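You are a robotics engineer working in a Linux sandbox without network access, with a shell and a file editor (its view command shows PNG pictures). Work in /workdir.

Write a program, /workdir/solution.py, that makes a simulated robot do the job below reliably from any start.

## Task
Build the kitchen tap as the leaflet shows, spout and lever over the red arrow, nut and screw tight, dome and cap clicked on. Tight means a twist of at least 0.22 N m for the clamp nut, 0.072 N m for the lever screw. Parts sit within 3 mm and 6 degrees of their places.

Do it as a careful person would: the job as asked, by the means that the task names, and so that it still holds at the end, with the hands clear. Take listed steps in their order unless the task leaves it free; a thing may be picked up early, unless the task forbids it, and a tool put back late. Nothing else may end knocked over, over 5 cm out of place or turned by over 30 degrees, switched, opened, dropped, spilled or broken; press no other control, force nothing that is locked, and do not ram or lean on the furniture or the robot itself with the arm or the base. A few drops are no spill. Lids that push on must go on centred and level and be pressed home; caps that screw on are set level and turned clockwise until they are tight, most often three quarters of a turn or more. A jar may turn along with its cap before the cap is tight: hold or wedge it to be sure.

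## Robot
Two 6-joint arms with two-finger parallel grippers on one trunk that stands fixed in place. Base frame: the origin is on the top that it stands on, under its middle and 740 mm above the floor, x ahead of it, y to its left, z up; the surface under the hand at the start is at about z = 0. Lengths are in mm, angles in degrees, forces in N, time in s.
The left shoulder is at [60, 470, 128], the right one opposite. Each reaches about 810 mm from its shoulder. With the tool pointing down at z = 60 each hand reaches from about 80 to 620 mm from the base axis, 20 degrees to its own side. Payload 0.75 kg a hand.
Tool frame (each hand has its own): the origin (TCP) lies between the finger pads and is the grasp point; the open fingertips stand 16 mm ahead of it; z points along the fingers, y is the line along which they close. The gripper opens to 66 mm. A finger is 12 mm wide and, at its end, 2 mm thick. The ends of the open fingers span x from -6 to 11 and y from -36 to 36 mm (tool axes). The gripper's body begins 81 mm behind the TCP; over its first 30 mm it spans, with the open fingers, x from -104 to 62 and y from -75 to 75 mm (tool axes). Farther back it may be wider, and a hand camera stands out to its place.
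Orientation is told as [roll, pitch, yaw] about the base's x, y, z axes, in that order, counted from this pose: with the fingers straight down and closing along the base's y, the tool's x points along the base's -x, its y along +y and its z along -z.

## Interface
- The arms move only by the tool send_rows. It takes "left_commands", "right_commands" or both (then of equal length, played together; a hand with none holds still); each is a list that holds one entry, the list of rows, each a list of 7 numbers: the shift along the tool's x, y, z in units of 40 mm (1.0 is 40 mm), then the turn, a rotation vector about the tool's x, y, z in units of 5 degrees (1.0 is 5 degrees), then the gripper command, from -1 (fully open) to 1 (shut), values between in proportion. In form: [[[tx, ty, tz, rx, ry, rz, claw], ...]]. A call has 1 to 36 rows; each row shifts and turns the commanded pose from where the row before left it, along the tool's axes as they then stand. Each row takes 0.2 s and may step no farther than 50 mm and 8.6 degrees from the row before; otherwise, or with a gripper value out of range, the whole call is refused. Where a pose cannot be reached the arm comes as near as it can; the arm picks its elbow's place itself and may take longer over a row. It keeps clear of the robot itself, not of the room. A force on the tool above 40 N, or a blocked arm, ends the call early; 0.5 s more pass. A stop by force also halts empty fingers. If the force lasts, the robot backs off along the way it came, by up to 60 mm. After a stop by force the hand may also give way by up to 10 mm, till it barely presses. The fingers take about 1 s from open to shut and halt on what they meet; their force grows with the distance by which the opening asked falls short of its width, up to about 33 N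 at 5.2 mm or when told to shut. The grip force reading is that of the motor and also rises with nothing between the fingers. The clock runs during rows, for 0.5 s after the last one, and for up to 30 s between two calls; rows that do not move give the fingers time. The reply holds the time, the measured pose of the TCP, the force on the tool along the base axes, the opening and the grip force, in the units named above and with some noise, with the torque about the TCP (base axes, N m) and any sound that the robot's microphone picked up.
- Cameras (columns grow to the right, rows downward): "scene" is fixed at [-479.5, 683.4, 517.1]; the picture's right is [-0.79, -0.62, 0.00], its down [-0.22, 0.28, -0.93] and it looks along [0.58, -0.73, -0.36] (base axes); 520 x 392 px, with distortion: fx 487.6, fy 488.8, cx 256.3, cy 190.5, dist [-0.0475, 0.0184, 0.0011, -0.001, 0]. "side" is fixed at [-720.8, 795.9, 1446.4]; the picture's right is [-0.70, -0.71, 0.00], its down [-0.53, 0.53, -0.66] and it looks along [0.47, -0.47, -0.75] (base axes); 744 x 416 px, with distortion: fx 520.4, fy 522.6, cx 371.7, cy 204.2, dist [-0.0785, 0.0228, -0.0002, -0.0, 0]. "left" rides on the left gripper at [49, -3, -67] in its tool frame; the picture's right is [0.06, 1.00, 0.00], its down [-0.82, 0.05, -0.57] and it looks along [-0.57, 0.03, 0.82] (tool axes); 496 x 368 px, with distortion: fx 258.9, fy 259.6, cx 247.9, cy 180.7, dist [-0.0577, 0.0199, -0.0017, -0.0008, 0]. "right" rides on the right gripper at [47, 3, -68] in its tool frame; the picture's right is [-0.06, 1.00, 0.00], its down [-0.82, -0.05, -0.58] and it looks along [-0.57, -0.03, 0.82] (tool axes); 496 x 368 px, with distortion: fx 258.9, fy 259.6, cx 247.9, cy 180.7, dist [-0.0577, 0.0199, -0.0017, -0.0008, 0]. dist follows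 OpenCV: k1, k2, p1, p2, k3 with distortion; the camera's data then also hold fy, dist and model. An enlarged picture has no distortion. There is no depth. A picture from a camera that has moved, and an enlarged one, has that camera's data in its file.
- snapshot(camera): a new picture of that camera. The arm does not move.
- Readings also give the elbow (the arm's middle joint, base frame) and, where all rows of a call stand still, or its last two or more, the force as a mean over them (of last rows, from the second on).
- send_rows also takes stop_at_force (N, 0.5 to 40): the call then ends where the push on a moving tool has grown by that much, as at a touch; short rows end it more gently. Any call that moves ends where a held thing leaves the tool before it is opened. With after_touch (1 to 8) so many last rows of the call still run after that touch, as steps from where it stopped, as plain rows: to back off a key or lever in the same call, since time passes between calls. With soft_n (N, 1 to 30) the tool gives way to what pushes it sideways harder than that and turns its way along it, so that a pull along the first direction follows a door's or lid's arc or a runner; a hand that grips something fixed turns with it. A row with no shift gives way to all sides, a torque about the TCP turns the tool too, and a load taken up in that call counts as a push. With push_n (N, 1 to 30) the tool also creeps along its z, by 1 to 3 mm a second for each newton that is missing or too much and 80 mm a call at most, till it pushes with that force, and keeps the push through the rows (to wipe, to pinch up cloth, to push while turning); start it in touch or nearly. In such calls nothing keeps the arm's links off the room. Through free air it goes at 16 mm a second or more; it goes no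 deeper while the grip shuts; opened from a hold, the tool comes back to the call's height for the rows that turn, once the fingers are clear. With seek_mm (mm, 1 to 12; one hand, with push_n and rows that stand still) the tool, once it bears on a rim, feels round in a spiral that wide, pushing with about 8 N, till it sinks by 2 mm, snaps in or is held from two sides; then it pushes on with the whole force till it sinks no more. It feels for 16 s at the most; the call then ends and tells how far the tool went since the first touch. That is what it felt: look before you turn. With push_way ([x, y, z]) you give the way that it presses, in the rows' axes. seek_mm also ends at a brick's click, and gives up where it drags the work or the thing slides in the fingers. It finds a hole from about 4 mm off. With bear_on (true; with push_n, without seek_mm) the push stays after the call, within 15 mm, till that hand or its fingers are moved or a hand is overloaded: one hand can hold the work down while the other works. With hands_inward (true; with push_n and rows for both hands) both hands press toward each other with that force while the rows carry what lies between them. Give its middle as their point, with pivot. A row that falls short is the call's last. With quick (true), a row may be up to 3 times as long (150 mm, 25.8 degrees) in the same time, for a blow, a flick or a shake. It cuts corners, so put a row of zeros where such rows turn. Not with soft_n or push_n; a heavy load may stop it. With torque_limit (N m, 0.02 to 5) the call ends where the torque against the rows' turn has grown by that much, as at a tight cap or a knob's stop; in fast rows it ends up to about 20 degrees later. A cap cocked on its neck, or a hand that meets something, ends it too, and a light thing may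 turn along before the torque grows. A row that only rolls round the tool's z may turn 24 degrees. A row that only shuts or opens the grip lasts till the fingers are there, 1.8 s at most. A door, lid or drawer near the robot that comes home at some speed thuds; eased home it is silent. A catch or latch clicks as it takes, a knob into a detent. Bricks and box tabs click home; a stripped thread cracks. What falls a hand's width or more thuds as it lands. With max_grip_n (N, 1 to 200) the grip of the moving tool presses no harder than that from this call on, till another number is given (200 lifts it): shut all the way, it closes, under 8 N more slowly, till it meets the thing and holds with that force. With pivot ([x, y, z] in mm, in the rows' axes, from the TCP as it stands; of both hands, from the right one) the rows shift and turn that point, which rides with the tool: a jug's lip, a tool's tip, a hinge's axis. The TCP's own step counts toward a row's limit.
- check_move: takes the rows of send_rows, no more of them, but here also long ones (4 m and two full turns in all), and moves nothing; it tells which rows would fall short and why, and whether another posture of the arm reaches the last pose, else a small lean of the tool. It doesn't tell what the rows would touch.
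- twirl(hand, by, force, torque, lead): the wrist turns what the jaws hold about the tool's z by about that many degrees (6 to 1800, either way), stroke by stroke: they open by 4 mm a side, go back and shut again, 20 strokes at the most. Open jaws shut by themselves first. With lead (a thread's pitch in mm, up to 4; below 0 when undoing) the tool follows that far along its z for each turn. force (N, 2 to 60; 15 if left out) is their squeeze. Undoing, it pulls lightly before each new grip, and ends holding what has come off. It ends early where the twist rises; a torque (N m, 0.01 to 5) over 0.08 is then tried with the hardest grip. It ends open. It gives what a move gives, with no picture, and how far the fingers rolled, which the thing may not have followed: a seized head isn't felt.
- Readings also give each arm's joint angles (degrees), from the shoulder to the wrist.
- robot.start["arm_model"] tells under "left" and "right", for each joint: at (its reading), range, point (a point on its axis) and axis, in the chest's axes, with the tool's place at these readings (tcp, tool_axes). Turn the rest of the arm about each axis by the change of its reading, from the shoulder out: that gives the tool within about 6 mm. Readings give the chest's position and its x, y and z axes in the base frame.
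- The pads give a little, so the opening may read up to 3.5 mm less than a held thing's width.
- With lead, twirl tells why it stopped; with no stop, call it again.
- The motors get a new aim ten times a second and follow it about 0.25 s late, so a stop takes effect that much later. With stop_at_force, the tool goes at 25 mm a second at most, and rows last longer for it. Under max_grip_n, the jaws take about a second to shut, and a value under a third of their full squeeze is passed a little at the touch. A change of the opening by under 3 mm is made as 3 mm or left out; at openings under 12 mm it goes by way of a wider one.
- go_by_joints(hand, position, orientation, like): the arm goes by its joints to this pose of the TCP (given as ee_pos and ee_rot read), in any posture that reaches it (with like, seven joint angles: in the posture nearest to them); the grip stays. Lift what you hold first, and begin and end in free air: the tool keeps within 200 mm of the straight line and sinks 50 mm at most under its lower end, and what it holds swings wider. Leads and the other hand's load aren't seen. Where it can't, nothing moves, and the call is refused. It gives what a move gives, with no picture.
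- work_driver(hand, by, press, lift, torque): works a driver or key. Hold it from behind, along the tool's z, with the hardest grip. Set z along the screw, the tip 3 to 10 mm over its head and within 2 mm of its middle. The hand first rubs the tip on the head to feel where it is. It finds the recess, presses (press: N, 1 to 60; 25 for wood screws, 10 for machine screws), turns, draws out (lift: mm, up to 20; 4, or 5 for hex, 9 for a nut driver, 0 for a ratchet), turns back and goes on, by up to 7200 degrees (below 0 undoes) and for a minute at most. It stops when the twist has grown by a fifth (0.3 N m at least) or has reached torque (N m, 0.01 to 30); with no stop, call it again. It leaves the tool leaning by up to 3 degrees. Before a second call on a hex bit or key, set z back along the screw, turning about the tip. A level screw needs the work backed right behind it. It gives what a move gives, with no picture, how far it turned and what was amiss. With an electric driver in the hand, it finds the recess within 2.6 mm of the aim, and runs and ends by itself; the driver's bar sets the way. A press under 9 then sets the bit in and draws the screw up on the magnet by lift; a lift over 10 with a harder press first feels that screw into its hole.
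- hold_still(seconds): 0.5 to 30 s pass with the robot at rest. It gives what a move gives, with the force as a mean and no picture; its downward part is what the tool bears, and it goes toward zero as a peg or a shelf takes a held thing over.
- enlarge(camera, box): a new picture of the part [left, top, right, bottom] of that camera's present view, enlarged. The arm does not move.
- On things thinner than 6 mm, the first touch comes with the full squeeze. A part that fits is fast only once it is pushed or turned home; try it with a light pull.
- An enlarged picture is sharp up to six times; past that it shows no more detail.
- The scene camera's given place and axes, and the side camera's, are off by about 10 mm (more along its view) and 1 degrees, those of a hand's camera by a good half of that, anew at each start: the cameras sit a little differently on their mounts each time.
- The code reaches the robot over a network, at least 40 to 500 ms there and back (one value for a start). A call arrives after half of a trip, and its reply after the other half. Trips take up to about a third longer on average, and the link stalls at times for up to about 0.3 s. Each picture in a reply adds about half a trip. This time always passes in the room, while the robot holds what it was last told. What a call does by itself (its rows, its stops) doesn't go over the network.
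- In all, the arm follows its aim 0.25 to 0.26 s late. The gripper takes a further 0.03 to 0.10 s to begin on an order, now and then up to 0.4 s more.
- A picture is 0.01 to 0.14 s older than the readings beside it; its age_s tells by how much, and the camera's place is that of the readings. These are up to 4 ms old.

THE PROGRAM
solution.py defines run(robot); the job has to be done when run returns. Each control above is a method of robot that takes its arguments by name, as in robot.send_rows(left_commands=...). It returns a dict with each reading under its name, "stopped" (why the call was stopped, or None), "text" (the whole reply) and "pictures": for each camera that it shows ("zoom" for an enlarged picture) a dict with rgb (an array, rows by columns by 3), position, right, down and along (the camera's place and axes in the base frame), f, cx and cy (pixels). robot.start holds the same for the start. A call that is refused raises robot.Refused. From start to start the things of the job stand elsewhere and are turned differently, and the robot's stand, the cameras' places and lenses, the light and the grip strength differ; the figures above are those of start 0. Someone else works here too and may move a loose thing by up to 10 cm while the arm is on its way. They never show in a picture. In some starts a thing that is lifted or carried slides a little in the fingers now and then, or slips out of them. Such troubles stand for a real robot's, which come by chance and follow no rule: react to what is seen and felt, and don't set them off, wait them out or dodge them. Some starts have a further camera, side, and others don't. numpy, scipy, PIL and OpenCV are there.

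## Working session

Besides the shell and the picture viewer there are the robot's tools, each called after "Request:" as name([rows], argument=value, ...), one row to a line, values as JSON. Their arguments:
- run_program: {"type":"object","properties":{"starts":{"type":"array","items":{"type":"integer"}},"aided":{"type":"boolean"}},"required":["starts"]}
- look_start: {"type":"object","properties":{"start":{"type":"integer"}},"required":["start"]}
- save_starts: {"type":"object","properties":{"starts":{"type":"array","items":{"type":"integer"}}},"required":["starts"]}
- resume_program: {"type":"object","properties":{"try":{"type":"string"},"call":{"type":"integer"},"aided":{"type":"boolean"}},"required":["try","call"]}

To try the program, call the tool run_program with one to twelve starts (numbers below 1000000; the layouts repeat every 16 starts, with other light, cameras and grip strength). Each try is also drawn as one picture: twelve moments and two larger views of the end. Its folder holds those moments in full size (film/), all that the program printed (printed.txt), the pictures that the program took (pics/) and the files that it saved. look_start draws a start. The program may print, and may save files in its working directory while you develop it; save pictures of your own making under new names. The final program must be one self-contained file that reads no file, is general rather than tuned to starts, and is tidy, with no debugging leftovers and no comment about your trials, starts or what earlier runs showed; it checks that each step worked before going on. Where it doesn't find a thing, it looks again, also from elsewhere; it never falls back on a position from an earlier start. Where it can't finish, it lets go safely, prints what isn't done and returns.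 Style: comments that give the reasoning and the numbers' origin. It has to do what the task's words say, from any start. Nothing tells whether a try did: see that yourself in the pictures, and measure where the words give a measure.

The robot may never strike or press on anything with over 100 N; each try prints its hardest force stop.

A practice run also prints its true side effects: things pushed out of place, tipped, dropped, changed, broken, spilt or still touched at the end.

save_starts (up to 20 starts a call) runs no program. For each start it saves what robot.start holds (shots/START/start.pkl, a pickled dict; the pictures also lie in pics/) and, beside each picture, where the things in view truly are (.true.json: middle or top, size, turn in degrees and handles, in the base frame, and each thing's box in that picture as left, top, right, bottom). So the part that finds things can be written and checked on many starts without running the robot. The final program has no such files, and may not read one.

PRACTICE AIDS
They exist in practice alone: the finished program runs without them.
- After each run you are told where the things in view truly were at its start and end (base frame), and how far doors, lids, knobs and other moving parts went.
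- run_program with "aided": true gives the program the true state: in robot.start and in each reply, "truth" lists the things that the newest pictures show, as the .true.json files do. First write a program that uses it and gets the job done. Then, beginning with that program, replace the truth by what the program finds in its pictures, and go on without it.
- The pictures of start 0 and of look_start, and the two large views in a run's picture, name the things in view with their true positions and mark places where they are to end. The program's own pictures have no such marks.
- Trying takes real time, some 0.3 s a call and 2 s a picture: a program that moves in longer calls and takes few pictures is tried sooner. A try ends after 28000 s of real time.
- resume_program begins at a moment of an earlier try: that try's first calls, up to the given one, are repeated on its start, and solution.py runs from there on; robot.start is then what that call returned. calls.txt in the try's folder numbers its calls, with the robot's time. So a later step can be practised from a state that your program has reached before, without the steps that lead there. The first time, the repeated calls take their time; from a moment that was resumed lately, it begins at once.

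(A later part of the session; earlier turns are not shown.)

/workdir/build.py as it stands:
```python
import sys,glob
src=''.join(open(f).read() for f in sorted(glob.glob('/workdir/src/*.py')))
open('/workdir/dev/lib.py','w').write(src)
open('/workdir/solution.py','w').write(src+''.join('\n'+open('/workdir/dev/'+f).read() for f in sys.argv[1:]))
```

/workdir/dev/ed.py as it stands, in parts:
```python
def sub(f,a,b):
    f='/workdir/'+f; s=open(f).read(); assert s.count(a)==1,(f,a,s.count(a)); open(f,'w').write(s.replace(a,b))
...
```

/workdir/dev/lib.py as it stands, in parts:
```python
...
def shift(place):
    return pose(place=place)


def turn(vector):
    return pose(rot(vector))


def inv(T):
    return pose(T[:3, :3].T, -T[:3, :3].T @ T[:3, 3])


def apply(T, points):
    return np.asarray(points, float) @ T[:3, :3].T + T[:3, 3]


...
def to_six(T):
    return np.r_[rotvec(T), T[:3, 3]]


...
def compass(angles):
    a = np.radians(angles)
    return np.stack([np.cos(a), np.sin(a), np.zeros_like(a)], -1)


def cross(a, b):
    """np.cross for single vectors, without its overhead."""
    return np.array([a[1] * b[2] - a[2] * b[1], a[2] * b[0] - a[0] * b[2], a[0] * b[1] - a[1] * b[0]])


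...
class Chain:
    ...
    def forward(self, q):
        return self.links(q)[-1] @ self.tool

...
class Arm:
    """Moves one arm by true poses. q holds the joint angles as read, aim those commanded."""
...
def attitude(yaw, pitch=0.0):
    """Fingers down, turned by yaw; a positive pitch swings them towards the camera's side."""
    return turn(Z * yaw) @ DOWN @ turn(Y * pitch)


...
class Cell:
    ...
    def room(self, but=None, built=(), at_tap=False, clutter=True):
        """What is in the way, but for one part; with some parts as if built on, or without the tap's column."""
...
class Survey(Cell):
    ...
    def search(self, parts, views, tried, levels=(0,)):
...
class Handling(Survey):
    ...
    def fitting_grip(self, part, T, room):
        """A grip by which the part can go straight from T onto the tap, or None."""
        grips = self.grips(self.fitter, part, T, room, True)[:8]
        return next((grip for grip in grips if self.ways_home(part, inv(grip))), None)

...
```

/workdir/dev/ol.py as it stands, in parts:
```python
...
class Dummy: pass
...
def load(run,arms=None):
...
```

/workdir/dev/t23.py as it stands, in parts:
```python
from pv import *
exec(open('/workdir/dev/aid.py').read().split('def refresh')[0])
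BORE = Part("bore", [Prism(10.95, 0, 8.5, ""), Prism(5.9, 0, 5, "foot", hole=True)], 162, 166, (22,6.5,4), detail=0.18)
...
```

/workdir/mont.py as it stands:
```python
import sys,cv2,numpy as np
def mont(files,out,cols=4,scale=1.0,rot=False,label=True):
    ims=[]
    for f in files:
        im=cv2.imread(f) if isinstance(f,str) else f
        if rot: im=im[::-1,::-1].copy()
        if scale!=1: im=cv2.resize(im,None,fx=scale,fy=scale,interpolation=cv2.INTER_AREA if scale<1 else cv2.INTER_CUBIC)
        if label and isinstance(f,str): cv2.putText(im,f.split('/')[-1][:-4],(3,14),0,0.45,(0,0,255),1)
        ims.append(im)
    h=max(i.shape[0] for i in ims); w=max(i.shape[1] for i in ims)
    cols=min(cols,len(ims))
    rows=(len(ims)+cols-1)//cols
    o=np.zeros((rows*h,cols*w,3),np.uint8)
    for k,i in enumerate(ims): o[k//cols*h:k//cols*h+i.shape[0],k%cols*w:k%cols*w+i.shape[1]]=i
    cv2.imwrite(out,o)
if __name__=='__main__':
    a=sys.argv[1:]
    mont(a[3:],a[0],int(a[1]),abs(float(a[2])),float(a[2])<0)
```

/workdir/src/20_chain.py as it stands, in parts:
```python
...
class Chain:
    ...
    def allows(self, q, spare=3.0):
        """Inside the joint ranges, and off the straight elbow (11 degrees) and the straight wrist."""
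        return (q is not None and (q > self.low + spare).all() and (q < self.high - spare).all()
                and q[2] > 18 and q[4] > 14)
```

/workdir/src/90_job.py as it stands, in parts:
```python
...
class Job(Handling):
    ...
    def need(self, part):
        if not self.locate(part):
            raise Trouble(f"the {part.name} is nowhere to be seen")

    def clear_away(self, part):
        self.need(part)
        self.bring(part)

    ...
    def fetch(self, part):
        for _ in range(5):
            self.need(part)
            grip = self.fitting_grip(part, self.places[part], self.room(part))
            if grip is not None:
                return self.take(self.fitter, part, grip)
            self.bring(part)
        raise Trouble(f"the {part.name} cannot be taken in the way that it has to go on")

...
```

Request:
run_program(starts=[120], aided=true)

```text
start 120: the program ran to its end; ended at 18 s after 160 calls; force stops 0; side effects: none; picture: runs/039_start120/film.png
truly, at the start (base frame, mm): base ring middle [185.0, 371.0, 5.0], turned -116.0 degrees; tap spout middle [333.0, 209.0, 28.0], turned 90.0 degrees; slip ring middle [215.0, 270.0, 15.0], turned -90.0 degrees; tap cartridge middle [161.0, 48.0, 33.0], turned 1.0 degrees; tap lever middle [263.0, -418.0, 7.0], turned 121.0 degrees; clamp nut middle [282.0, -297.0, 7.0], turned -177.0 degrees; dome cover middle [118.0, -219.0, 12.0], turned -14.0 degrees; lever screw middle [276.0, -121.0, 3.0], turned -121.0 degrees; lever cap middle [222.0, -132.0, 5.0], turned 86.0 degrees; cross screwdriver middle [409.0, -235.0, 106.0], turned 92.0 degrees; leaflet middle [577.0, 125.0, 133.0], turned -81.0 degrees
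truly, at the end (base frame, mm): base ring middle [185.0, 371.0, 5.0], turned -116.0 degrees; tap spout middle [333.0, 209.0, 28.0], turned 90.0 degrees; slip ring middle [215.0, 270.0, 15.0], turned -90.0 degrees; tap cartridge middle [161.0, 48.0, 33.0], turned 1.0 degrees; tap lever middle [263.0, -418.0, 7.0], turned 121.0 degrees; clamp nut middle [282.0, -297.0, 7.0], turned -177.0 degrees; dome cover middle [118.0, -219.0, 12.0], turned -14.0 degrees; lever screw middle [276.0, -121.0, 3.0], turned -121.0 degrees; lever cap middle [222.0, -132.0, 5.0], turned 86.0 degrees; cross screwdriver middle [409.0, -235.0, 106.0], turned 92.0 degrees; leaflet middle [577.0, 125.0, 133.0], turned -81.0 degrees
, 35 (row 27: the arm would meet the robot's body; short by 6.0 mm and 0.0 degrees; no clear posture reaches the last pose from here)
left 17 18 [(124, 'B'), (124, 'B'), (140, 'B'), (140, 'B'), (148, 'B'), (148, 'B'), (172, 'B'), (172, 'B')]
left 17 40 [(128, 'B'), (128, 'B'), (132, 'B'), (132, 'B'), (148, 'B'), (148, 'B'), (160, 'B'), (160, 'B')]
left 17 65 [(128, 'B'), (128, 'B'), (128, 'B'), (128, 'B'), (136, 'B'), (136, 'B'), (144, 'B'), (144, 'B')]
left 17 100 [(104, 'B'), (104, 'B'), (100, 'B'), (100, 'B'), (124, 'B'), (124, 'B'), (120, 'B'), (120, 'B')]
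left 40 18 [(132, 'B'), (132, 'B'), (144, 'B'), (144, 'B'), (156, 'B'), (156, 'B'), (168, 'B'), (168, 'B')]
left 40 40 [(136, 'B'), (136, 'B'), (140, 'B'), (140, 'B'), (152, 'B'), (152, 'B'), (164, 'B'), (164, 'B')]
left 40 65 [(136, 'B'), (136, 'B'), (136, 'B'), (136, 'B'), (140, 'B'), (140, 'B'), (148, 'B'), (148, 'B')]
left 40 100 [(96, 'B'), (96, 'B'), (92, 'B'), (92, 'B'), (124, 'B'), (124, 'B'), (132, 'B'), (132, 'B')]
left 80 18 [(128, 'B'), (128, 'B'), (140, 'B'), (140, 'B'), (152, 'B'), (152, 'B'), (172, 'B'), (172, 'B')]
left 80 40 [(128, 'B'), (128, 'B'), (132, 'B'), (132, 'B'), (148, 'B'), (148, 'B'), (160, 'B'), (160, 'B')]
left 80 65 [(128, 'B'), (128, 'B'), (128, 'B'), (128, 'B'), (136, 'B'), (136, 'B'), (144, 'B'), (144, 'B')]
left 80 100 [(100, 'B'), (100, 'B'), (96, 'B'), (96, 'B'), (120, 'B'), (120, 'B'), (120, 'B'), (120, 'B')]
right hand would fall short: row 26, 27, 28, 29, 30, 31, 32, 33, 34, 35 (row 26: the arm would meet the robot's body; short by 6.0 mm and 0.0 degrees; no clear posture reaches the last pose from here)
right 40 18 [(128, 'B'), (128, 'B'), (140, 'B'), (140, 'B'), (152, 'B'), (152, 'B'), (176, 'B'), (176, 'B')]
right 40 40 [(136, 'B'), (136, 'B'), (132, 'B'), (132, 'B'), (148, 'B'), (148, 'B'), (160, 'B'), (160, 'B')]
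right 40 65 [(136, 'B'), (136, 'B'), (132, 'B'), (132, 'B'), (136, 'B'), (136, 'B'), (144, 'B'), (144, 'B')]
right 40 100 [(100, 'B'), (100, 'B'), (100, 'B'), (100, 'B'), (100, 'B'), (100, 'B'), (128, 'B'), (128, 'B')]
right 80 18 [(128, 'B'), (128, 'B'), (144, 'B'), (144, 'B'), (152, 'B'), (152, 'B'), (164, 'B'), (164, 'B')]
right 80 40 [(132, 'B'), (132, 'B'), (136, 'B'), (136, 'B'), (152, 'B'), (152, 'B'), (164, 'B'), (164, 'B')]
right 80 65 [(132, 'B'), (132, 'B'), (136, 'B'), (136, 'B'), (140, 'B'), (140, 'B'), (148, 'B'), (148, 'B')]
right 80 100 [(96, 'B'), (96, 'B'), (120, 'B'), (120, 'B'), (128, 'B'), (128, 'B'), (128, 'B'), (128, 'B')]
```

```bash
cd /workdir && cat > dev/x10.py <<'EOF'
import re, pickle
def run(robot):
    data = []
    for side in ("left", "right"):
        arm = Arm(robot, side)
        ch = arm.chain
        sgn = -1 if side == "left" else 1
        for waist in ((40,) if side == "left" else (17, 80)):
            for z in (18, 40, 65, 100, 140):
                for pitch in (-24, -12, 0, 12):
                    for roll in range(-165, 166, 15 if side == "left" else 45):
                        d = compass(sgn * waist)
                        def P(r):
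                            return shift(ch.shoulder * [1, 1, 0] + d * r + Z * z) @ turn(cross(Z, d) * -pitch) @ attitude(sgn * waist + roll)
                        poses = [ch.forward(arm.q), shift(Z * 100) @ shift(ch.shoulder * [1, 1, 0] + d * 300 + Z * 50) @ attitude(sgn * waist), shift(Z * 30) @ P(300)] + [P(r) for r in range(220, 90, -4)]
                        rows = [np.r_[s[3:] / 40, s[:3] / 5, -1].tolist() for s in (to_six(inv(a) @ b) for a, b in zip(poses, poses[1:]))]
                        try:
                            t = robot.check_move(**{side + "_commands": [rows]})["text"]
                        except robot.Refused as e:
                            t = "REF " + str(e)
                        m = re.search(r"rows? (\d+)", t)
                        r = 220 - 4 * (int(m[1]) - 3) if m else None
                        data.append((side, waist, z, pitch, roll, r, t, None if r is None else P(r + 2)))
    pickle.dump(data, open("self.pkl", "wb"))
EOF
python3 build.py x10.py
```

```text
(no output)
```

Request:
run_program(starts=[120], aided=true)

```text
start 120: the program ran to its end; ended at 89 s after 780 calls; force stops 0; side effects: none; picture: runs/040_start120/film.png
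truly, at the start (base frame, mm): base ring middle [185.0, 371.0, 5.0], turned -116.0 degrees; tap spout middle [333.0, 209.0, 28.0], turned 90.0 degrees; slip ring middle [215.0, 270.0, 15.0], turned -90.0 degrees; tap cartridge middle [161.0, 48.0, 33.0], turned 1.0 degrees; tap lever middle [263.0, -418.0, 7.0], turned 121.0 degrees; clamp nut middle [282.0, -297.0, 7.0], turned -177.0 degrees; dome cover middle [118.0, -219.0, 12.0], turned -14.0 degrees; lever screw middle [276.0, -121.0, 3.0], turned -121.0 degrees; lever cap middle [222.0, -132.0, 5.0], turned 86.0 degrees; cross screwdriver middle [409.0, -235.0, 106.0], turned 92.0 degrees; leaflet middle [577.0, 125.0, 133.0], turned -81.0 degrees
truly, at the end (base frame, mm): base ring middle [185.0, 371.0, 5.0], turned -116.0 degrees; tap spout middle [333.0, 209.0, 28.0], turned 90.0 degrees; slip ring middle [215.0, 270.0, 15.0], turned -90.0 degrees; tap cartridge middle [161.0, 48.0, 33.0], turned 1.0 degrees; tap lever middle [263.0, -418.0, 7.0], turned 121.0 degrees; clamp nut middle [282.0, -297.0, 7.0], turned -177.0 degrees; dome cover middle [118.0, -219.0, 12.0], turned -14.0 degrees; lever screw middle [276.0, -121.0, 3.0], turned -121.0 degrees; lever cap middle [222.0, -132.0, 5.0], turned 86.0 degrees; cross screwdriver middle [409.0, -235.0, 106.0], turned 92.0 degrees; leaflet middle [577.0, 125.0, 133.0], turned -81.0 degrees
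```

```bash
cd /workdir && python3 - <<'EOF'
import pickle,itertools
D=pickle.load(open('runs/040_start120/self.pkl','rb'))
print('roll',list(range(-165,166,15)))
for k,g in itertools.groupby(D,key=lambda e:e[:4]):
    g=list(g)
    if k[0]=='left' or k[3]==0:
        print(k,' '.join((str(e[5]) if e[5] else '--')+('' if 'body' in e[6] else '?') for e in g))
EOF
```

```text
roll [-165, -150, -135, -120, -105, -90, -75, -60, -45, -30, -15, 0, 15, 30, 45, 60, 75, 90, 105, 120, 135, 150, 165]
('left', 40, 18, -24) 116 132 144 152 148 148 148 148 140 128 116 112 120 132 144 152 148 148 148 148 140 124 112
('left', 40, 18, -12) 128 144 156 164 160 156 164 164 156 140 128 116 132 144 160 164 160 160 164 160 152 136 124
('left', 40, 18, 0) 156 156 168 176 172 172 176 176 164 152 140 128 144 156 168 176 172 172 176 176 164 152 152
('left', 40, 18, 12) 192 176 180 196 204 200 200 192 176 176 180 184 180 168 180 196 200 200 200 192 176 176 188
('left', 40, 40, -24) 120 132 144 148 148 148 148 148 140 132 124 120 128 136 144 148 148 148 148 148 140 128 116
('left', 40, 40, -12) 128 140 152 160 160 156 160 156 148 132 120 116 124 140 152 160 160 156 160 156 148 136 124
('left', 40, 40, 0) 140 152 164 172 172 168 172 172 160 148 132 124 136 152 164 172 172 168 172 172 160 144 132
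('left', 40, 40, 12) 176 164 180 184 184 180 184 184 176 160 148 136 152 164 180 184 184 180 184 184 176 164 172
('left', 40, 65, -24) 120 132 140 148 148 148 148 148 140 132 124 120 128 136 144 148 148 148 148 144 136 128 116
('left', 40, 65, -12) 124 136 144 152 152 152 156 152 144 132 124 116 128 136 148 152 156 152 152 148 140 128 120
('left', 40, 65, 0) 128 140 152 160 160 160 160 160 148 136 124 116 132 144 152 160 160 160 160 156 148 136 124
('left', 40, 65, 12) 148 148 164 172 172 168 172 168 160 144 128 124 136 148 164 172 172 168 172 172 160 148 148
('left', 40, 100, -24) 96 96 92 92 92 100 96 96 96 104 104 --? 96 96 92 96 96 100 96 96 96 100 104
('left', 40, 100, -12) 96 92 --? 92 96 96 100 100 96 100 100 --? 92 92 92 96 100 96 96 96 100 96 100
('left', 40, 100, 0) 116 124 132 132 132 140 132 128 120 116 108 112 120 128 136 140 132 140 128 132 120 120 112
('left', 40, 100, 12) 128 124 132 140 144 144 144 144 136 128 116 108 120 132 140 144 144 144 144 140 128 120 128
('left', 40, 140, -24) --? --? --? --? --? --? --? --? --? --? --? --? --? --? --? --? --? --? --? --? --? --? --?
('left', 40, 140, -12) --? --? --? --? --? --? --? --? --? --? --? --? --? --? --? --? --? --? --? --? --? --? --?
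('left', 40, 140, 0) --? --? --? --? --? --? --? --? --? --? --? --? --? --? --? --? --? --? --? --? --? --? --?
('left', 40, 140, 12) --? --? --? --? --? --? --? --? --? --? --? --? --? --? --? --? --? --? --? --? --? --? --?
('right', 17, 18, 0) 152 172 172 152 144 172 172 148
('right', 17, 40, 0) 140 172 172 148 140 172 172 148
('right', 17, 65, 0) 128 160 160 136 132 160 160 136
('right', 17, 100, 0) 116 128 136 120 96 112 132 116
('right', 17, 140, 0) --? --? --? --? --? --? --? --?
('right', 80, 18, 0) 152 164 164 152 140 164 164 152
('right', 80, 40, 0) 136 160 164 148 140 164 160 148
('right', 80, 65, 0) 128 152 152 136 128 152 152 136
('right', 80, 100, 0) 112 132 132 112 120 136 128 104
('right', 80, 140, 0) --? --? --? --? --? --? --? --?
```

```bash
cd /workdir && cat > dev/t27.py <<'EOF'
from ol import *
D=pickle.load(open('runs/040_start120/self.pkl','rb'))
rb=Dummy(); rb.start=pickle.load(open('/workdir/shots/0/start.pkl','rb')); arms={s:Arm(rb,s) for s in('left','right')}
def f(side,T):
    foot=apply(inv(T),arms[side].chain.shoulder-28*Z)
    return np.linalg.norm(foot-foot.clip([-45,-75,-200],[26,75,-81]))
for k,g in itertools.groupby(D,key=lambda e:e[:4]):
    g=list(g)
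    if (k[0]=='left' or k[3]==0) and k[2]<140:
        print(k,' '.join(str(round(f(e[0],e[7]))) if e[5] else '--' for e in g))
for s,q in (('right',[80,-22,156,-7,50,-4]),('left',[40,-21,156,-2,44,-5]),('right',[81,-17,151,8,46,94]),('right',[94,-16,150,1,46,128]),('right',[97,-25,157,-1,43,20]),('left',[39,-21,156,-1,44,27]),('left',[81,-44,148,-24,68,-101]),('left',[55,-18,151,0,47,-60])):
    print(s,q,f(s,arms[s].chain.forward(np.array(q,float))))
EOF
export OMP_NUM_THREADS=1; python3 dev/t27.py
```

```text
('left', 40, 18, -24) 106 109 107 111 112 117 114 115 117 121 123 123 127 125 121 119 114 117 112 107 103 102 102
('left', 40, 18, -12) 99 99 96 99 101 103 107 109 111 113 117 110 121 117 115 109 103 106 105 95 92 92 95
('left', 40, 18, 0) 108 92 88 91 93 99 99 101 101 108 111 104 115 111 105 101 95 99 97 91 84 89 104
('left', 40, 18, 12) 122 91 79 89 103 106 102 96 93 110 130 139 130 103 96 100 102 106 100 85 75 91 118
('left', 40, 40, -24) 115 115 115 115 119 123 120 122 123 130 134 134 138 133 127 122 120 123 119 115 111 112 111
('left', 40, 40, -12) 103 101 98 101 106 108 108 106 109 111 112 112 116 117 112 110 108 108 106 97 94 97 99
('left', 40, 40, 0) 95 91 87 89 96 98 98 100 99 106 106 102 110 110 103 100 98 98 96 89 83 84 87
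('left', 40, 40, 12) 111 85 84 82 89 91 91 93 97 101 104 97 108 104 101 93 91 91 89 82 80 85 108
('left', 40, 65, -24) 125 127 124 127 131 134 132 133 134 139 141 140 145 142 137 133 132 134 131 124 121 124 122
('left', 40, 65, -12) 109 109 103 106 111 115 115 113 116 120 124 120 128 123 119 113 115 115 111 103 100 103 106
('left', 40, 65, 0) 93 91 86 88 94 99 95 97 98 104 106 103 113 111 101 97 95 99 94 84 83 88 90
('left', 40, 65, 12) 91 78 75 76 83 85 85 83 88 93 92 92 99 96 92 87 85 85 83 76 71 78 91
('left', 40, 100, -24) 128 125 120 119 120 124 122 122 127 137 141 -- 135 132 124 122 122 124 122 121 122 128 133
('left', 40, 100, -12) 112 106 -- 101 103 104 105 106 110 119 124 -- 119 114 108 104 105 104 103 102 105 108 115
('left', 40, 100, 0) 107 103 97 94 98 105 98 98 102 111 114 120 123 119 111 104 98 105 96 94 92 101 104
('left', 40, 100, 12) 95 83 74 73 81 85 82 84 89 100 103 100 105 103 92 84 82 85 81 73 72 81 95
('right', 17, 18, 0) 104 86 95 107 115 97 93 85
('right', 17, 40, 0) 94 89 97 106 113 99 95 87
('right', 17, 65, 0) 93 87 95 104 113 97 93 87
('right', 17, 100, 0) 106 91 100 113 106 90 97 99
('right', 80, 18, 0) 104 78 87 107 111 89 85 88
('right', 80, 40, 0) 91 77 89 106 113 92 84 87
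('right', 80, 65, 0) 93 81 88 104 110 90 87 87
('right', 80, 100, 0) 104 93 98 109 122 102 95 93
right [80, -22, 156, -7, 50, -4] 121.33130779383903
left [40, -21, 156, -2, 44, -5] 134.97297561864772
right [81, -17, 151, 8, 46, 94] 105.95193357929897
right [94, -16, 150, 1, 46, 128] 104.63394620160221
right [97, -25, 157, -1, 43, 20] 125.73472412661539
left [39, -21, 156, -1, 44, 27] 120.05265454657061
left [81, -44, 148, -24, 68, -101] 107.50442048284684
left [55, -18, 151, 0, 47, -60] 106.78749006041807
```

```bash
cd /workdir && cat > dev/t27.py <<'EOF'
from ol import *
from scipy.optimize import least_squares
D=pickle.load(open('runs/040_start120/self.pkl','rb'))
rb=Dummy(); rb.start=pickle.load(open('/workdir/shots/0/start.pkl','rb')); arms={s:Arm(rb,s) for s in('left','right')}
def f(side,T,p):
    a,b,c,h=p[:4]
    pts=apply(T,np.array([(c,y,-b) for y in (-a,0,a)]))-arms[side].chain.shoulder*[1,1,0]
    pts[:,2]=np.maximum(0,pts[:,2]-h)
    return np.linalg.norm(pts,axis=1).min()
E=[e for e in D if e[0]=='left' and e[5] and e[2]<100 and abs(e[4])<=135 and not (e[3]==12 and e[2]==18)]
r=least_squares(lambda p:[f(e[0],e[7],p)-p[4] for e in E],[60,70,0,100,110],loss='soft_l1'); p=r.x; print(p,np.std(r.fun))
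p=np.round(p)
for k,g in itertools.groupby(D,key=lambda e:e[:4]):
    g=list(g)
    if (k[0]=='left' or k[3]==0) and k[2]<140:
        print(k,' '.join(str(round(f(e[0],e[7],p))) if e[5] else '--' for e in g))
for s,q in (('right',[80,-22,156,-7,50,-4]),('left',[40,-21,156,-2,44,-5]),('right',[81,-17,151,8,46,94]),('right',[94,-16,150,1,46,128]),('right',[97,-25,157,-1,43,20]),('left',[39,-21,156,-1,44,27]),('left',[81,-44,148,-24,68,-101]),('left',[55,-18,151,0,47,-60])):
    print(s,q,f(s,arms[s].chain.forward(np.array(q,float)),p))
EOF
export OMP_NUM_THREADS=1; python3 dev/t27.py
```

```text
[ 36.9   38.81  -1.23  54.85 140.37] 5.191900470935737
('left', 40, 18, -24) 129 136 140 142 134 133 135 139 138 134 131 131 135 138 142 143 135 133 134 138 136 128 126
('left', 40, 18, -12) 133 139 143 144 136 130 140 145 144 137 135 127 139 141 148 145 136 134 140 140 139 131 129
('left', 40, 18, 0) 152 142 146 147 139 137 143 148 143 140 138 131 142 144 147 148 139 137 142 147 142 139 148
('left', 40, 18, 12) 179 154 150 159 163 158 160 156 148 156 170 179 170 148 152 160 160 158 159 155 146 154 175
('left', 40, 40, -24) 136 139 143 142 138 137 139 143 141 141 141 140 145 144 145 143 139 137 138 142 140 135 132
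('left', 40, 40, -12) 135 138 141 143 139 134 139 140 139 132 130 129 133 140 143 144 139 134 139 139 138 134 131
('left', 40, 40, 0) 138 141 144 145 141 135 141 146 141 139 133 129 137 142 145 146 141 135 141 145 140 133 131
('left', 40, 40, 12) 165 144 151 148 144 139 145 149 149 142 140 133 144 146 153 149 145 139 144 148 147 144 161
('left', 40, 65, -24) 142 146 147 150 146 146 147 150 148 148 147 146 151 151 152 150 147 146 146 146 144 143 139
('left', 40, 65, -12) 138 141 141 143 139 138 143 144 143 139 140 136 144 143 146 144 143 138 139 139 138 134 135
('left', 40, 65, 0) 134 136 139 140 136 134 136 141 137 134 132 129 140 141 140 141 136 134 136 136 135 132 131
('left', 40, 65, 12) 144 135 141 142 137 132 138 139 139 133 128 129 135 136 143 143 138 132 137 142 137 135 144
('left', 40, 100, -24) 139 135 128 125 123 128 126 128 131 141 146 -- 140 136 129 128 126 128 125 127 131 137 145
('left', 40, 100, -12) 133 125 -- 116 116 115 118 121 123 131 137 -- 132 126 121 119 118 115 116 118 125 127 136
('left', 40, 100, 0) 141 140 139 133 130 135 130 131 131 135 137 143 146 144 143 140 130 135 127 133 130 136 138
('left', 40, 100, 12) 143 131 129 129 128 127 129 133 134 136 135 133 138 139 137 133 129 127 128 129 126 128 143
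('right', 17, 18, 0) 148 142 139 140 142 144 138 134
('right', 17, 40, 0) 138 144 141 138 140 146 140 136
('right', 17, 65, 0) 134 139 136 134 139 140 135 132
('right', 17, 100, 0) 141 130 133 138 128 119 129 133
('right', 80, 18, 0) 148 135 131 140 138 136 130 138
('right', 80, 40, 0) 134 133 133 138 140 138 128 136
('right', 80, 65, 0) 134 132 129 134 136 133 128 132
('right', 80, 100, 0) 138 133 130 132 146 137 126 125
right [80, -22, 156, -7, 50, -4] 144.9598537575465
left [40, -21, 156, -2, 44, -5] 163.37962007908465
right [81, -17, 151, 8, 46, 94] 150.86922126418096
right [94, -16, 150, 1, 46, 128] 162.85440671588492
right [97, -25, 157, -1, 43, 20] 157.50574986752085
left [39, -21, 156, -1, 44, 27] 151.80445558799337
left [81, -44, 148, -24, 68, -101] 174.5723403339483
left [55, -18, 151, 0, 47, -60] 153.47892578415255
```

```bash
cd /workdir && python3 - <<'EOF'
import sys; sys.path.insert(0,'/workdir/dev')
from ed import *
sub('src/20_chain.py','''        """Inside the joint ranges, and off the straight elbow (11 degrees) and the straight wrist."""
        return (q is not None and (q > self.low + spare).all() and (q < self.high - spare).all()
                and q[2] > 18 and q[4] > 14)
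''','''        """Inside the joint ranges, off the straight elbow (11 degrees) and wrist, and not folded too far."""
        return (q is not None and (q > self.low + spare).all() and (q < self.high - spare).all()
                and q[2] > 18 and q[4] > 14 and (q[2] < 130 or self.clears_foot(q)))

    def clears_foot(self, q):
        """As check_move tells, the robot keeps the fingers' roots 140 mm from the middle of the arm's foot."""
        roots = apply(self.forward(q), np.array([(0, 45, -39), (0, -45, -39)]))
        return np.linalg.norm(roots - np.r_[self.shoulder[:2], 55], axis=1).min() > 143
''')
sub('src/90_job.py','''        for _ in range(5):
            self.need(part)
            grip = self.fitting_grip(part, self.places[part], self.room(part))
''','''        if self.failures in (4, 7):  # after so many, the place where it lies may be to blame
            self.clear_away(part)
        for _ in range(5):
            self.need(part)
            grip = self.fitting_grip(part, self.places[part], self.room(part))
''')
EOF
cat dev/ed.py; cat dev/o.sh; cat dev/t.sh; cat dev/tw3.py; grep -n "pull_tight\|straddle" runs/038_start127/trace.txt | tail -40 | cut -c1-150
```

```text
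def sub(f,a,b):
    f='/workdir/'+f; s=open(f).read(); assert s.count(a)==1,(f,a,s.count(a)); open(f,'w').write(s.replace(a,b))
def between(f,a,b,new):
    f='/workdir/'+f; s=open(f).read(); assert s.count(a)==1,(f,a,s.count(a)); i=s.index(a); j=s.index(b,i) if b else len(s); open(f,'w').write(s[:i]+new+s[j:])
#!/bin/bash
# o.sh RUNPREFIX: overview of troubles
for d in runs/$1*; do echo "## $d"; grep -E '!!|passed its|FINAL|crack|thud|Error|tamp\(|align\(|bearing -> -?([3-9]|[1-9][0-9])' $d/trace.txt | awk '{if ($2=="!!") {if ($1==t) next; t=$1} print}' | sed 's/  */ /g; s/\[ /[/g; s/ \]/]/g; s/\.0\([],)]\)/\1/g; s/FINAL.*{/FINAL {/; s/(the readings.*//; s/the commanded pose.*//' | cut -c1-${W:-130}; done
#!/bin/bash
# t.sh RUN t0 t1 [brief]
awk -v a=$2 -v b=$3 '$1+0>=a && $1+0<=b' runs/$1/trace.txt | { if [ -n "$4" ]; then grep -v '^ *[0-9.]* *\. \['; else cat; fi; } | sed 's/  */ /g; s/\[ /[/g; s/ \]/]/g' | cut -c1-${W:-200}
"""per stiff pull: tip height at grip, result"""
import sys,re,glob
for run in sorted(sum((glob.glob('/workdir/runs/'+a+'*') for a in sys.argv[1:]),[])):
    on=False; out=[]; z=None; pop=''
    for l in open(run+'/trace.txt'):
        if 'tighten(screw' in l: on=True
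        if 'RESULT lever' in l and not on: lev=re.search(r'\[(.*?)\]',l)[1].split()[-1]
        if not on: continue
        m=re.search(r'grip \[0\.\].*tip \[(.*)\]',l)
        if m: z=float(m[1].split()[-1])-162; pop=''
        if 'left the tool' in l: pop='!'
        if 'pull_tight ->' in l: out.append(f'{z:.1f}:'+l.split()[-1].lstrip('0')+pop)
        if 'RESULT screw' in l: out.append('FEEL'+re.search(r'\[(.*?)\]',l)[1].split()[-1])
        if '===== cap' in l: break
    if out: print(run[-11:],'lever',lev,' '.join(out))
481: 826.3   straddle(clamp nut,[275.2  12.  135.1] h-90.2 l180.0) #530
484: 830.2   pull_tight(0.22) #533
495: 840.4   pull_tight -> 0.37
498: 843.0   straddle(clamp nut,[275.2  12.  135.1] h-90.2 l180.0) #545
501: 854.9   pull_tight(0.22) #556
513: 866.1   pull_tight -> 0.35
798:1224.9   straddle(screw,[275.1  12.  183.3] h-80.1 l180.0) #804
814:1259.5   straddle(screw,[275.1  12.  182.6] h-80.1 l180.0) #825
821:1274.5   straddle(screw,[275.1  12.  181.9] h-80.1 l180.0) #832
828:1290.3   straddle(screw,[275.1  12.  181.2] h-80.1 l180.0) #839
835:1305.9   straddle(screw,[275.1  12.  180.6] h-80.1 l180.0) #846
842:1332.0   straddle(screw,[275.1  12.  180.6] h-80.1 l180.0) #870
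858:1364.8   straddle(screw,[275.1  12.  179.9] h-80.1 l180.0) #892
865:1397.2   straddle(screw,[275.1  12.  179.2] h-80.1 l180.0) #915
872:1424.6   straddle(screw,[275.1  12.  178.6] h-80.1 l180.0) #934
880:1434.7   straddle(screw,[275.1  12.  177.9] h-80.1 l180.0) #941
884:1440.9   pull_tight(0.07) #947
925:1482.2   pull_tight -> 0.07
928:1485.3   straddle(screw,[275.1  12.  177.9] h-80.1 l180.0) #989
932:1496.8   pull_tight(0.07) #1000
973:1537.7   pull_tight -> 0.07
976:1541.0   straddle(screw,[275.1  12.  177.9] h-80.1 l180.0) #1042
980:1547.3   pull_tight(0.07) #1048
998:1564.5   pull_tight -> 0
1001:1568.9   straddle(screw,[275.1  12.  178.6] h-80.1 l180.0) #1067
1017:1593.5   straddle(screw,[275.1  12.  177.9] h-80.1 l180.0) #1086
1021:1601.8   pull_tight(0.07) #1094
1062:1642.7   pull_tight -> 0.06
1065:1645.7   straddle(screw,[275.1  12.  177.9] h-80.1 l180.0) #1136
1069:1652.9   pull_tight(0.07) #1143
1110:1694.2   pull_tight -> 0.07
1113:1697.2   straddle(screw,[275.1  12.  177.9] h-80.1 l180.0) #1185
1117:1704.7   pull_tight(0.07) #1192
1158:1745.9   pull_tight -> 0.06
1161:1748.9   straddle(screw,[275.1  12.  177.9] h-80.1 l180.0) #1234
1165:1753.3   pull_tight(0.07) #1238
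1206:1794.5   pull_tight -> 0.07
1209:1797.6   straddle(screw,[275.1  12.  177.9] h-80.1 l180.0) #1280
1213:1805.1   pull_tight(0.07) #1287
1249:1840.8   pull_tight -> 0.07
```

```bash
cd /workdir && python3 dev/tw3.py 033 034 038; W=110 bash dev/t.sh 038_start127 1424 1600 | grep -v pic | awk '{ if ($2==".") {printf "%s ", $8} else print "\n"$0}' | grep -v '^$'
```

```text
34_start111 lever -0. 2.5: 0.0: 0.5: 0.3:.08 -0.1:.09 -0.9:.10 FEEL-0.5
34_start112 lever 0.3 0.5:.08 0.5:.07 0.8:.08 0.8:.09 0.9:.09 FEEL0.2
34_start113 lever -0.3 0.6:.09 0.0:.08 0.5:.08 0.4:.09 1.0:.07 FEEL-0.1
34_start114 lever -0.3 0.4:.07 -0.6:.10 0.6:.09 FEEL0.
34_start115 lever 1. 0.8:.11 0.8:.08 0.7:.08 -0.7:.09 -0.3:.08 FEEL0.
34_start117 lever 0.3 -0.6:.09 0.5:.07 0.6:.06! 0.2:.08 -0.5:.07 -0.7:.07 1.2:.04 -0.7:.05 0.2:.09 -0.6:.08 0.3:.09 FEEL-0.3
34_start118 lever 0.2 0.4:.10 -0.7:.09 -0.6:.11 FEEL-0.1
34_start119 lever 0.4 -0.1:.08 0.5:.08 -0.6:.07 0.1:.09 -0.6:.06 FEEL-0.4
38_start121 lever -0.4 0.0:.07 0.5:.10 0.5:.11 FEEL-0.3
38_start122 lever 1. -0.6:.07 0.2:.07 -0.4:.08 0.3:.10 FEEL0.2
38_start123 lever 0.8 0.6:.08 0.4:.09 0.6:.10 FEEL-0.2
38_start124 lever -0.5 1.3: 1.0:.10 0.1:.09 -0.6:.10 -0.6:.08 FEEL0.
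38_start125 lever 0.4 4.4: 3.2: 3.3: 2.4: 2.7: 1.4: 1.3:.11 0.9:.10 1.0:.09 FEEL-0.
38_start126 lever 0.6 -0.2:.08 0.4:.08 0.0:.10 0.7:.08 FEEL-0.4
38_start127 lever 0.4 -0.1:.07 -0.4:.07 2.0:! -0.4:.06 0.6:.07 -0.3:.06 -0.4:.07 -0.5:.07 FEEL0.1
38_start128 lever 0.2 0.1:.08 0.9:.10 0.6:.11 FEEL0.2
38_start129 lever -0. 6.5: 5.1: 5.2: 4.8: 1.6: 1.6: 0.3:.09 0.6:.11 FEEL-0.1
1424.6 roll -306.3 q6 165.9 tw -0.009 tip [-0.5 0.5 163.4] F [1. -3. -2.] w 24.3
1424.6 straddle(screw,[275.1 12. 178.6] h-80.1 l180.0) #934
1426.7 poise 162.8 n 2 miss [0.2 0.5 -0.6] [-0.4 0.1 -0.] F [2. -5. -1.]
1429.4 grip [0.] 25 w 7.7 F [3. -5. -0.] tip [275.2 11.8 163.4]
1431.7 >> send_rows stopped in row 4 (left hand): the torque grew by the amount asked; the commanded pose is n
1431.7 roll 306.3 q6 119.3 tw -0.052 tip [0.8 1.3 163.1] F [2. -3. 1.] w 7.7
1433.3 grip [24.6] 200 w 24.6 F [2. -4. 2.] tip [276.1 12.2 163.1]
1434.7 roll -47.0 q6 166.1 tw -0.021 tip [1. 1.2 163.1] F [1. -4. 2.] w 24.6
1434.7 straddle(screw,[275.1 12. 177.9] h-80.1 l180.0) #941
1438.8 poise 162.1 n 4 miss [-1.1 -0.2 0.4] [-0.4 0.1 -0.4] F [5. -11. 3.]
1440.9 grip [0.] 200 w 7.8 F [3. -6. 1.] tip [275.5 11.8 161.9]
1440.9 pull_tight(0.07) #947
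0.07 0.079 0.075 0.089 0.1 0.108 0.059 -0.002 0.107 0.098 0.066 0.073 0.067 0.065 0.099 0.052 0.092 0.101 0.126 0.075 0.066 0.047 0.085 0.086 0.102 0.053 0.042 0.042 0.043 0.047 0.066 0.089 0.045 0.121 0.074 0.099 0.13 0.11 0.098 0.118 
1482.2 pull_tight -> 0.07
1483.9 grip [24.6] 200 w 24.6 F [-1. 2. -5.] tip [275.9 13.3 163.4]
1485.3 roll -60.0 q6 166.0 tw 0.017 tip [0.9 1.4 163.5] F [4. -10. 2.] w 24.6
1485.3 straddle(screw,[275.1 12. 177.9] h-80.1 l180.0) #989
1494.5 poise 162.1 n 9 miss [-0.1 1. 0.6] [-0.1 0.4 -0.7] F [5. -10. 3.]
1496.8 grip [0.] 200 w 7.8 F [6. -11. 5.] tip [275.2 10.7 161.6]
1496.8 pull_tight(0.07) #1000
0.09 0.026 0.091 0.077 0.091 0.066 0.071 0.097 0.072 0.092 0.102 0.116 0.132 0.092 0.063 0.092 0.091 0.103 0.093 0.061 0.082 0.083 0.101 0.092 0.084 0.067 0.052 0.084 0.083 0.093 0.084 0.123 0.111 0.1 0.118 0.101 0.098 0.118 0.098 0.129 
1537.7 pull_tight -> 0.07
1539.5 grip [24.6] 200 w 24.8 F [-0. 3. -5.] tip [274.7 12.6 161.7]
1541.0 roll -60.0 q6 166.4 tw -0.011 tip [-1.2 1.1 161.5] F [2. -3. 0.] w 24.8
1541.0 straddle(screw,[275.1 12. 177.9] h-80.1 l180.0) #1042
1545.0 poise 162.1 n 4 miss [0.8 0.1 0.2] [-0.1 0.4 -0.5] F [3. -6. 1.]
1547.3 grip [0.] 200 w 7.7 F [1. -2. -0.] tip [275.1 11.9 164.]
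1547.3 pull_tight(0.07) #1048
0.019 -0.002 0.057 0.041 0.065 0.047 0.085 0.066 0.035 0.057 0.047 0.062 -0.015 0.052 
1563.4 >> send_rows stopped in row 1 (left hand): the held thing left the tool; the commanded pose is now the 
0.008 0.006 
1564.5 pull_tight -> 0
1566.3 grip [24.6] 200 w 25.0 F [2. -4. 2.] tip [274.4 11.6 166.1]
1568.9 roll -23.3 q6 166.2 tw 0.011 tip [-1.6 2.5 184.9] F [2. -4. -2.] w 25.0
1568.9 straddle(screw,[275.1 12. 178.6] h-80.1 l180.0) #1067
-0.2] -0.1] 0.2] 
1574.4 settle True 3 [-0.1 0.7 -0.3] [0.1 -0.1 0.1]
0.] 0.] 0.] 
1577.5 sink 168.8 n 3 miss [-0.7 -0.1 0.1] [-0.6 -0.2 0.1] F [2. -3. 3.]
1584.8 poise 162.8 n 7 miss [-0.2 -0.5 -0.7] [-0.7 -0.4 0.1] F [2. -3. -1.]
1587.4 grip [0.] 25 w 7.7 F [5. -10. 3.] tip [275. 12.4 163.1]
1590.2 >> send_rows stopped in row 7 (left hand): the torque grew by the amount asked; the commanded pose is n
1590.2 roll 306.3 q6 102.7 tw -0.038 tip [3.8 3. 163.3] F [0. 0. 1.] w 7.7
1591.8 grip [24.6] 200 w 24.6 F [-0. 1. 0.] tip [278.8 14. 163.3]
1593.5 roll -63.6 q6 166.6 tw -0.01 tip [3.2 2.6 163.3] F [-0. -0. 0.] w 24.6
1593.5 straddle(screw,[275.1 12. 177.9] h-80.1 l180.0) #1086
1599.5 poise 162.1 n 6 miss [-0.6 0.3 -0.3] [-0.7 0. -1.4] F [4. -9. 3.]
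```

```bash
cd /workdir && W=170 bash dev/t.sh 038_start124 1640 3400 brief | grep -E "!!|>>|BEST|locate|inspect|bring|take|set_down|=====|RESULT" | cut -c1-170 | head -90
```

```text
1655.0 RESULT screw [0. 0. 0.] h0.0 l0.0 ([280.0, 10.0, 157.0], 15.0, 0, [148.0, 166.0]) 
1655.0 ===== cap ([345.0, -255.0, 5.0], 33.0, 0, [0.0, 11.0]) #1094
1655.0 locate(cap) #1094
1655.0 locate -> True
1655.0 bring(cap) #1094
1655.0 take(right,cap,[-7.9 2.1 15.8] h-15.0 l156.0) #1094
1667.1 BEST v179 cap Fit([343.5 -256.7 -1.3] h0.8 l0.5 s0.97 n38) mark [343.5 -256.6 7.2] true ([345.0, -255.0, 5.0], 33.0, 0, [0.0, 11.0]) [('cap', 0.97)]
1679.3 set_down(right,[140. 20. 0.] h-60.0 l0.0) #1107
1688.0 >> send_rows stopped in row 29 (right hand): the held thing left the tool; the commanded pose is now the measured one
1688.0 !! set_down the right arm was stopped on its way: stopped in row 29 (right hand): the held thing left the tool; the commanded pose is now the measured one
1688.0 !! put_aside the right arm was stopped on its way: stopped in row 29 (right hand): the held thing left the tool; the commanded pose is now the measured one
1688.0 !! bring the right arm was stopped on its way: stopped in row 29 (right hand): the held thing left the tool; the commanded pose is now the measured one
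1693.4 ===== cap ([144.0, 46.0, 5.0], 12.0, 180, [0.0, 11.0]) #1111
1693.4 locate(cap) #1111
1703.0 inspect([145. 50. 0.],cap) #1119
1708.6 BEST v186 cap Fit([143.1 45.3 3.6] h-0.9 l0.0 s1.00 n32) mark [143.1 45.3 12.1] true ([144.0, 46.0, 5.0], 12.0, 180, [0.0, 11.0]) [('cap', 1.0)]
1708.6 locate -> True
1708.6 bring(cap) #1121
1708.6 take(right,cap,[-1.5 -5.5 -7.5] h-105.0 l45.0) #1121
1725.0 BEST v187 cap Fit([143.2 43.5 11.6] h-175.8 l180.0 s1.00 n19) mark [143.2 43.6 3.1] true ([144.0, 46.0, 5.0], 12.0, 180, [0.0, 11.0]) [('cap', 1.0)]
1742.5 set_down(right,[140. 20. 11.6] h14.0 l94.8) #1136
1781.9 locate(cap) #1156
1792.1 inspect([137. 26. 0.],cap) #1164
1797.5 BEST v193 cap Fit([135.7 27.9 10.5] h-73.9 l89.6 s0.91 n53) mark [138.1 19.7 10.6] true ([137.0, 25.0, 11.0], -164.0, 90, [-2.0, 24.0]) [('cap', 0.91)]
1797.5 locate -> True
1797.5 bring(cap) #1166
1797.5 take(right,cap,[-6.6 0. 20.] h180.0 l130.4) #1166
1811.5 BEST v194 cap Fit([135.5 28. 10.4] h109.0 l90.2 s0.91 n52) mark [137.8 19.8 10.4] true ([137.0, 25.0, 11.0], -164.0, 90, [-2.0, 24.0]) [('cap', 0.91)]
1824.9 set_down(right,[130. -80. 0.] h-120.0 l0.0) #1178
1864.5 locate(cap) #1198
1868.4 inspect([130. -81. 0.],cap) #1204
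1873.3 BEST v200 cap Fit([129.5 -80.8 3.6] h3.0 l0.0 s0.94 n30) mark [129.5 -80.8 12.1] true ([131.0, -80.0, 5.0], 161.0, 180, [0.0, 11.0]) [('cap', 0.94)]
1873.3 locate -> True
1873.3 bring(cap) #1206
1873.3 take(right,cap,[-3.3 5.8 -6.9] h120.0 l50.0) #1206
1881.9 BEST v201 cap Fit([130.6 -78.3 11.5] h-171.4 l179.9 s1.00 n19) mark [130.6 -78.3 3.] true ([131.0, -80.0, 5.0], 161.0, 180, [0.0, 11.0]) [('cap', 1.0)]
1895.6 set_down(right,[140. 20. 11.] h-164.9 l90.0) #1218
1942.2 locate(cap) #1240
1952.3 inspect([138. 29. 0.],cap) #1248
1957.5 BEST v207 cap Fit([136.7 30.6 9.3] h-75.2 l89.4 s0.90 n52) mark [138.9 22.4 9.4] true ([139.0, 28.0, 11.0], -165.0, 90, [-2.0, 24.0]) [('cap', 0.9)]
1957.5 locate -> True
1957.5 bring(cap) #1250
1957.5 take(right,cap,[-6.6 0. 20.] h180.0 l130.6) #1250
1971.5 BEST v208 cap Fit([136.8 30.7 10.5] h99.6 l90.1 s0.86 n49) mark [138.9 22.5 10.5] true ([139.0, 28.0, 11.0], -165.0, 90, [-2.0, 24.0]) [('cap', 0.86)]
1997.8 set_down(right,[130. -80. 0.] h-120.0 l0.0) #1274
2039.3 locate(cap) #1296
2042.8 inspect([262. -57. 50.],cap) #1302
2047.8 BEST v214 cap Fit([261.6 -66.3 60.6] h-90.3 l90.1 s0.62 n36) mark [261.6 -57.8 60.6] true ([131.0, -80.0, 5.0], 161.0, 180, [0.0, 11.0]) [('cap', 0.62)]
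2047.8 locate -> True
2047.8 bring(cap) #1304
2047.8 take(right,cap,[-11.8 0. 13.2] h0.0 l89.9) #1304
2054.0 BEST v215 cap Fit([261.8 -65.7 57.7] h89.6 l79.0 s0.26 n15) mark [261.8 -57.4 59.3] true ([131.0, -80.0, 5.0], 161.0, 180, [0.0, 11.0]) [('cap', 0.26)]
2054.0 !! relook the cap is not where it was
2054.0 !! take the cap is not where it was
2054.0 !! bring the cap is not where it was
2059.3 ===== cap ([131.0, -80.0, 5.0], 161.0, 180, [0.0, 11.0]) #1309
2059.3 locate(cap) #1309
2062.5 inspect([269. -30. 50.],cap) #1315
2074.8 BEST v221 cap Fit([265.3 -6.5 56.6] h78.0 l93.2 s0.31 n18) mark [263.5 -14.8 56.1] true ([131.0, -80.0, 5.0], 161.0, 180, [0.0, 11.0]) [('cap', 0.31)]
2080.7 BEST v222 cap Fit([283.4 -9.3 63.5] h-58.2 l89.5 s0.45 n26) mark [287.9 -16.5 63.6] true ([131.0, -80.0, 5.0], 161.0, 180, [0.0, 11.0]) [('cap', 0.45)]
2080.7 inspect([263. -58. 50.],cap) #1320
2085.4 BEST v223 cap Fit([262.3 -73.9 60.5] h-90.2 l91.8 s0.56 n32) mark [262.3 -65.4 60.3] true ([131.0, -80.0, 5.0], 161.0, 180, [0.0, 11.0]) [('cap', 0.56)]
2089.4 BEST v224 cap Fit([262.5 -66.6 60.5] h89.9 l89.2 s0.62 n36) mark [262.5 -58.1 60.7] true ([131.0, -80.0, 5.0], 161.0, 180, [0.0, 11.0]) [('cap', 0.62)]
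2089.4 locate -> True
2089.4 bring(cap) #1324
2089.4 take(right,cap,[-11.8 0. 13.4] h180.0 l90.8) #1324
2094.5 BEST v225 cap Fit([263.8 -65.7 57.7] h90.2 l77.8 s0.23 n13) mark [263.8 -57.4 59.5] true ([131.0, -80.0, 5.0], 161.0, 180, [0.0, 11.0]) [('cap', 0.23)]
2094.5 !! relook the cap is not where it was
2094.5 !! take the cap is not where it was
2094.5 !! bring the cap is not where it was
2100.1 ===== cap ([131.0, -80.0, 5.0], 161.0, 180, [0.0, 11.0]) #1329
2100.1 locate(cap) #1329
2103.2 inspect([263. -57. 50.],cap) #1335
2108.7 BEST v231 cap Fit([269.2 -57.4 60.6] h-90.1 l89.6 s0.60 n35) mark [269.2 -65.9 60.7] true ([131.0, -80.0, 5.0], 161.0, 180, [0.0, 11.0]) [('cap', 0.6)]
2111.0 BEST v232 cap Fit([278.5 -43.6 63.3] h157.3 l89.3 s0.22 n13) mark [270.6 -40.4 63.4] true ([131.0, -80.0, 5.0], 161.0, 180, [0.0, 11.0]) [('cap', 0.22)]
2111.0 inspect([268. -29. 50.],cap) #1339
2118.7 BEST v233 cap Fit([267.4 -6.1 56.9] h71.9 l93.6 s0.34 n20) mark [264.8 -14.1 56.4] true ([131.0, -80.0, 5.0], 161.0, 180, [0.0, 11.0]) [('cap', 0.34)]
2124.8 BEST v234 cap Fit([281.7 -17. 57.7] h106.8 l86.6 s0.34 n20) mark [279.3 -8.9 58.2] true ([131.0, -80.0, 5.0], 161.0, 180, [0.0, 11.0]) [('cap', 0.34)]
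2124.8 inspect([130. -80. 0.],cap) #1343
2127.6 BEST v235 cap Fit([129.7 -80. 3.6] h-3.9 l0.0 s1.00 n32) mark [129.7 -80. 12.1] true ([131.0, -80.0, 5.0], 161.0, 180, [0.0, 11.0]) [('cap', 1.0)]
2127.6 locate -> True
2127.6 bring(cap) #1345
2127.6 take(right,cap,[5.8 -3.3 -6.9] h-30.0 l50.0) #1345
2137.1 BEST v236 cap Fit([129.4 -80.6 9.6] h170.8 l179.7 s0.95 n20) mark [129.4 -80.5 1.1] true ([131.0, -80.0, 5.0], 161.0, 180, [0.0, 11.0]) [('cap', 0.95)]
2152.3 set_down(right,[140. 20. 10.9] h14.7 l89.9) #1357
2191.1 locate(cap) #1379
2200.9 inspect([141. 27. 0.],cap) #1387
2206.3 BEST v242 cap Fit([140.2 29.8 11.1] h-75.2 l89.6 s0.91 n53) mark [142.4 21.6 11.2] true ([142.0, 28.0, 11.0], 15.0, 90, [-4.0, 26.0]) [('cap', 0.91)]
2206.3 locate -> True
2206.3 bring(cap) #1389
```

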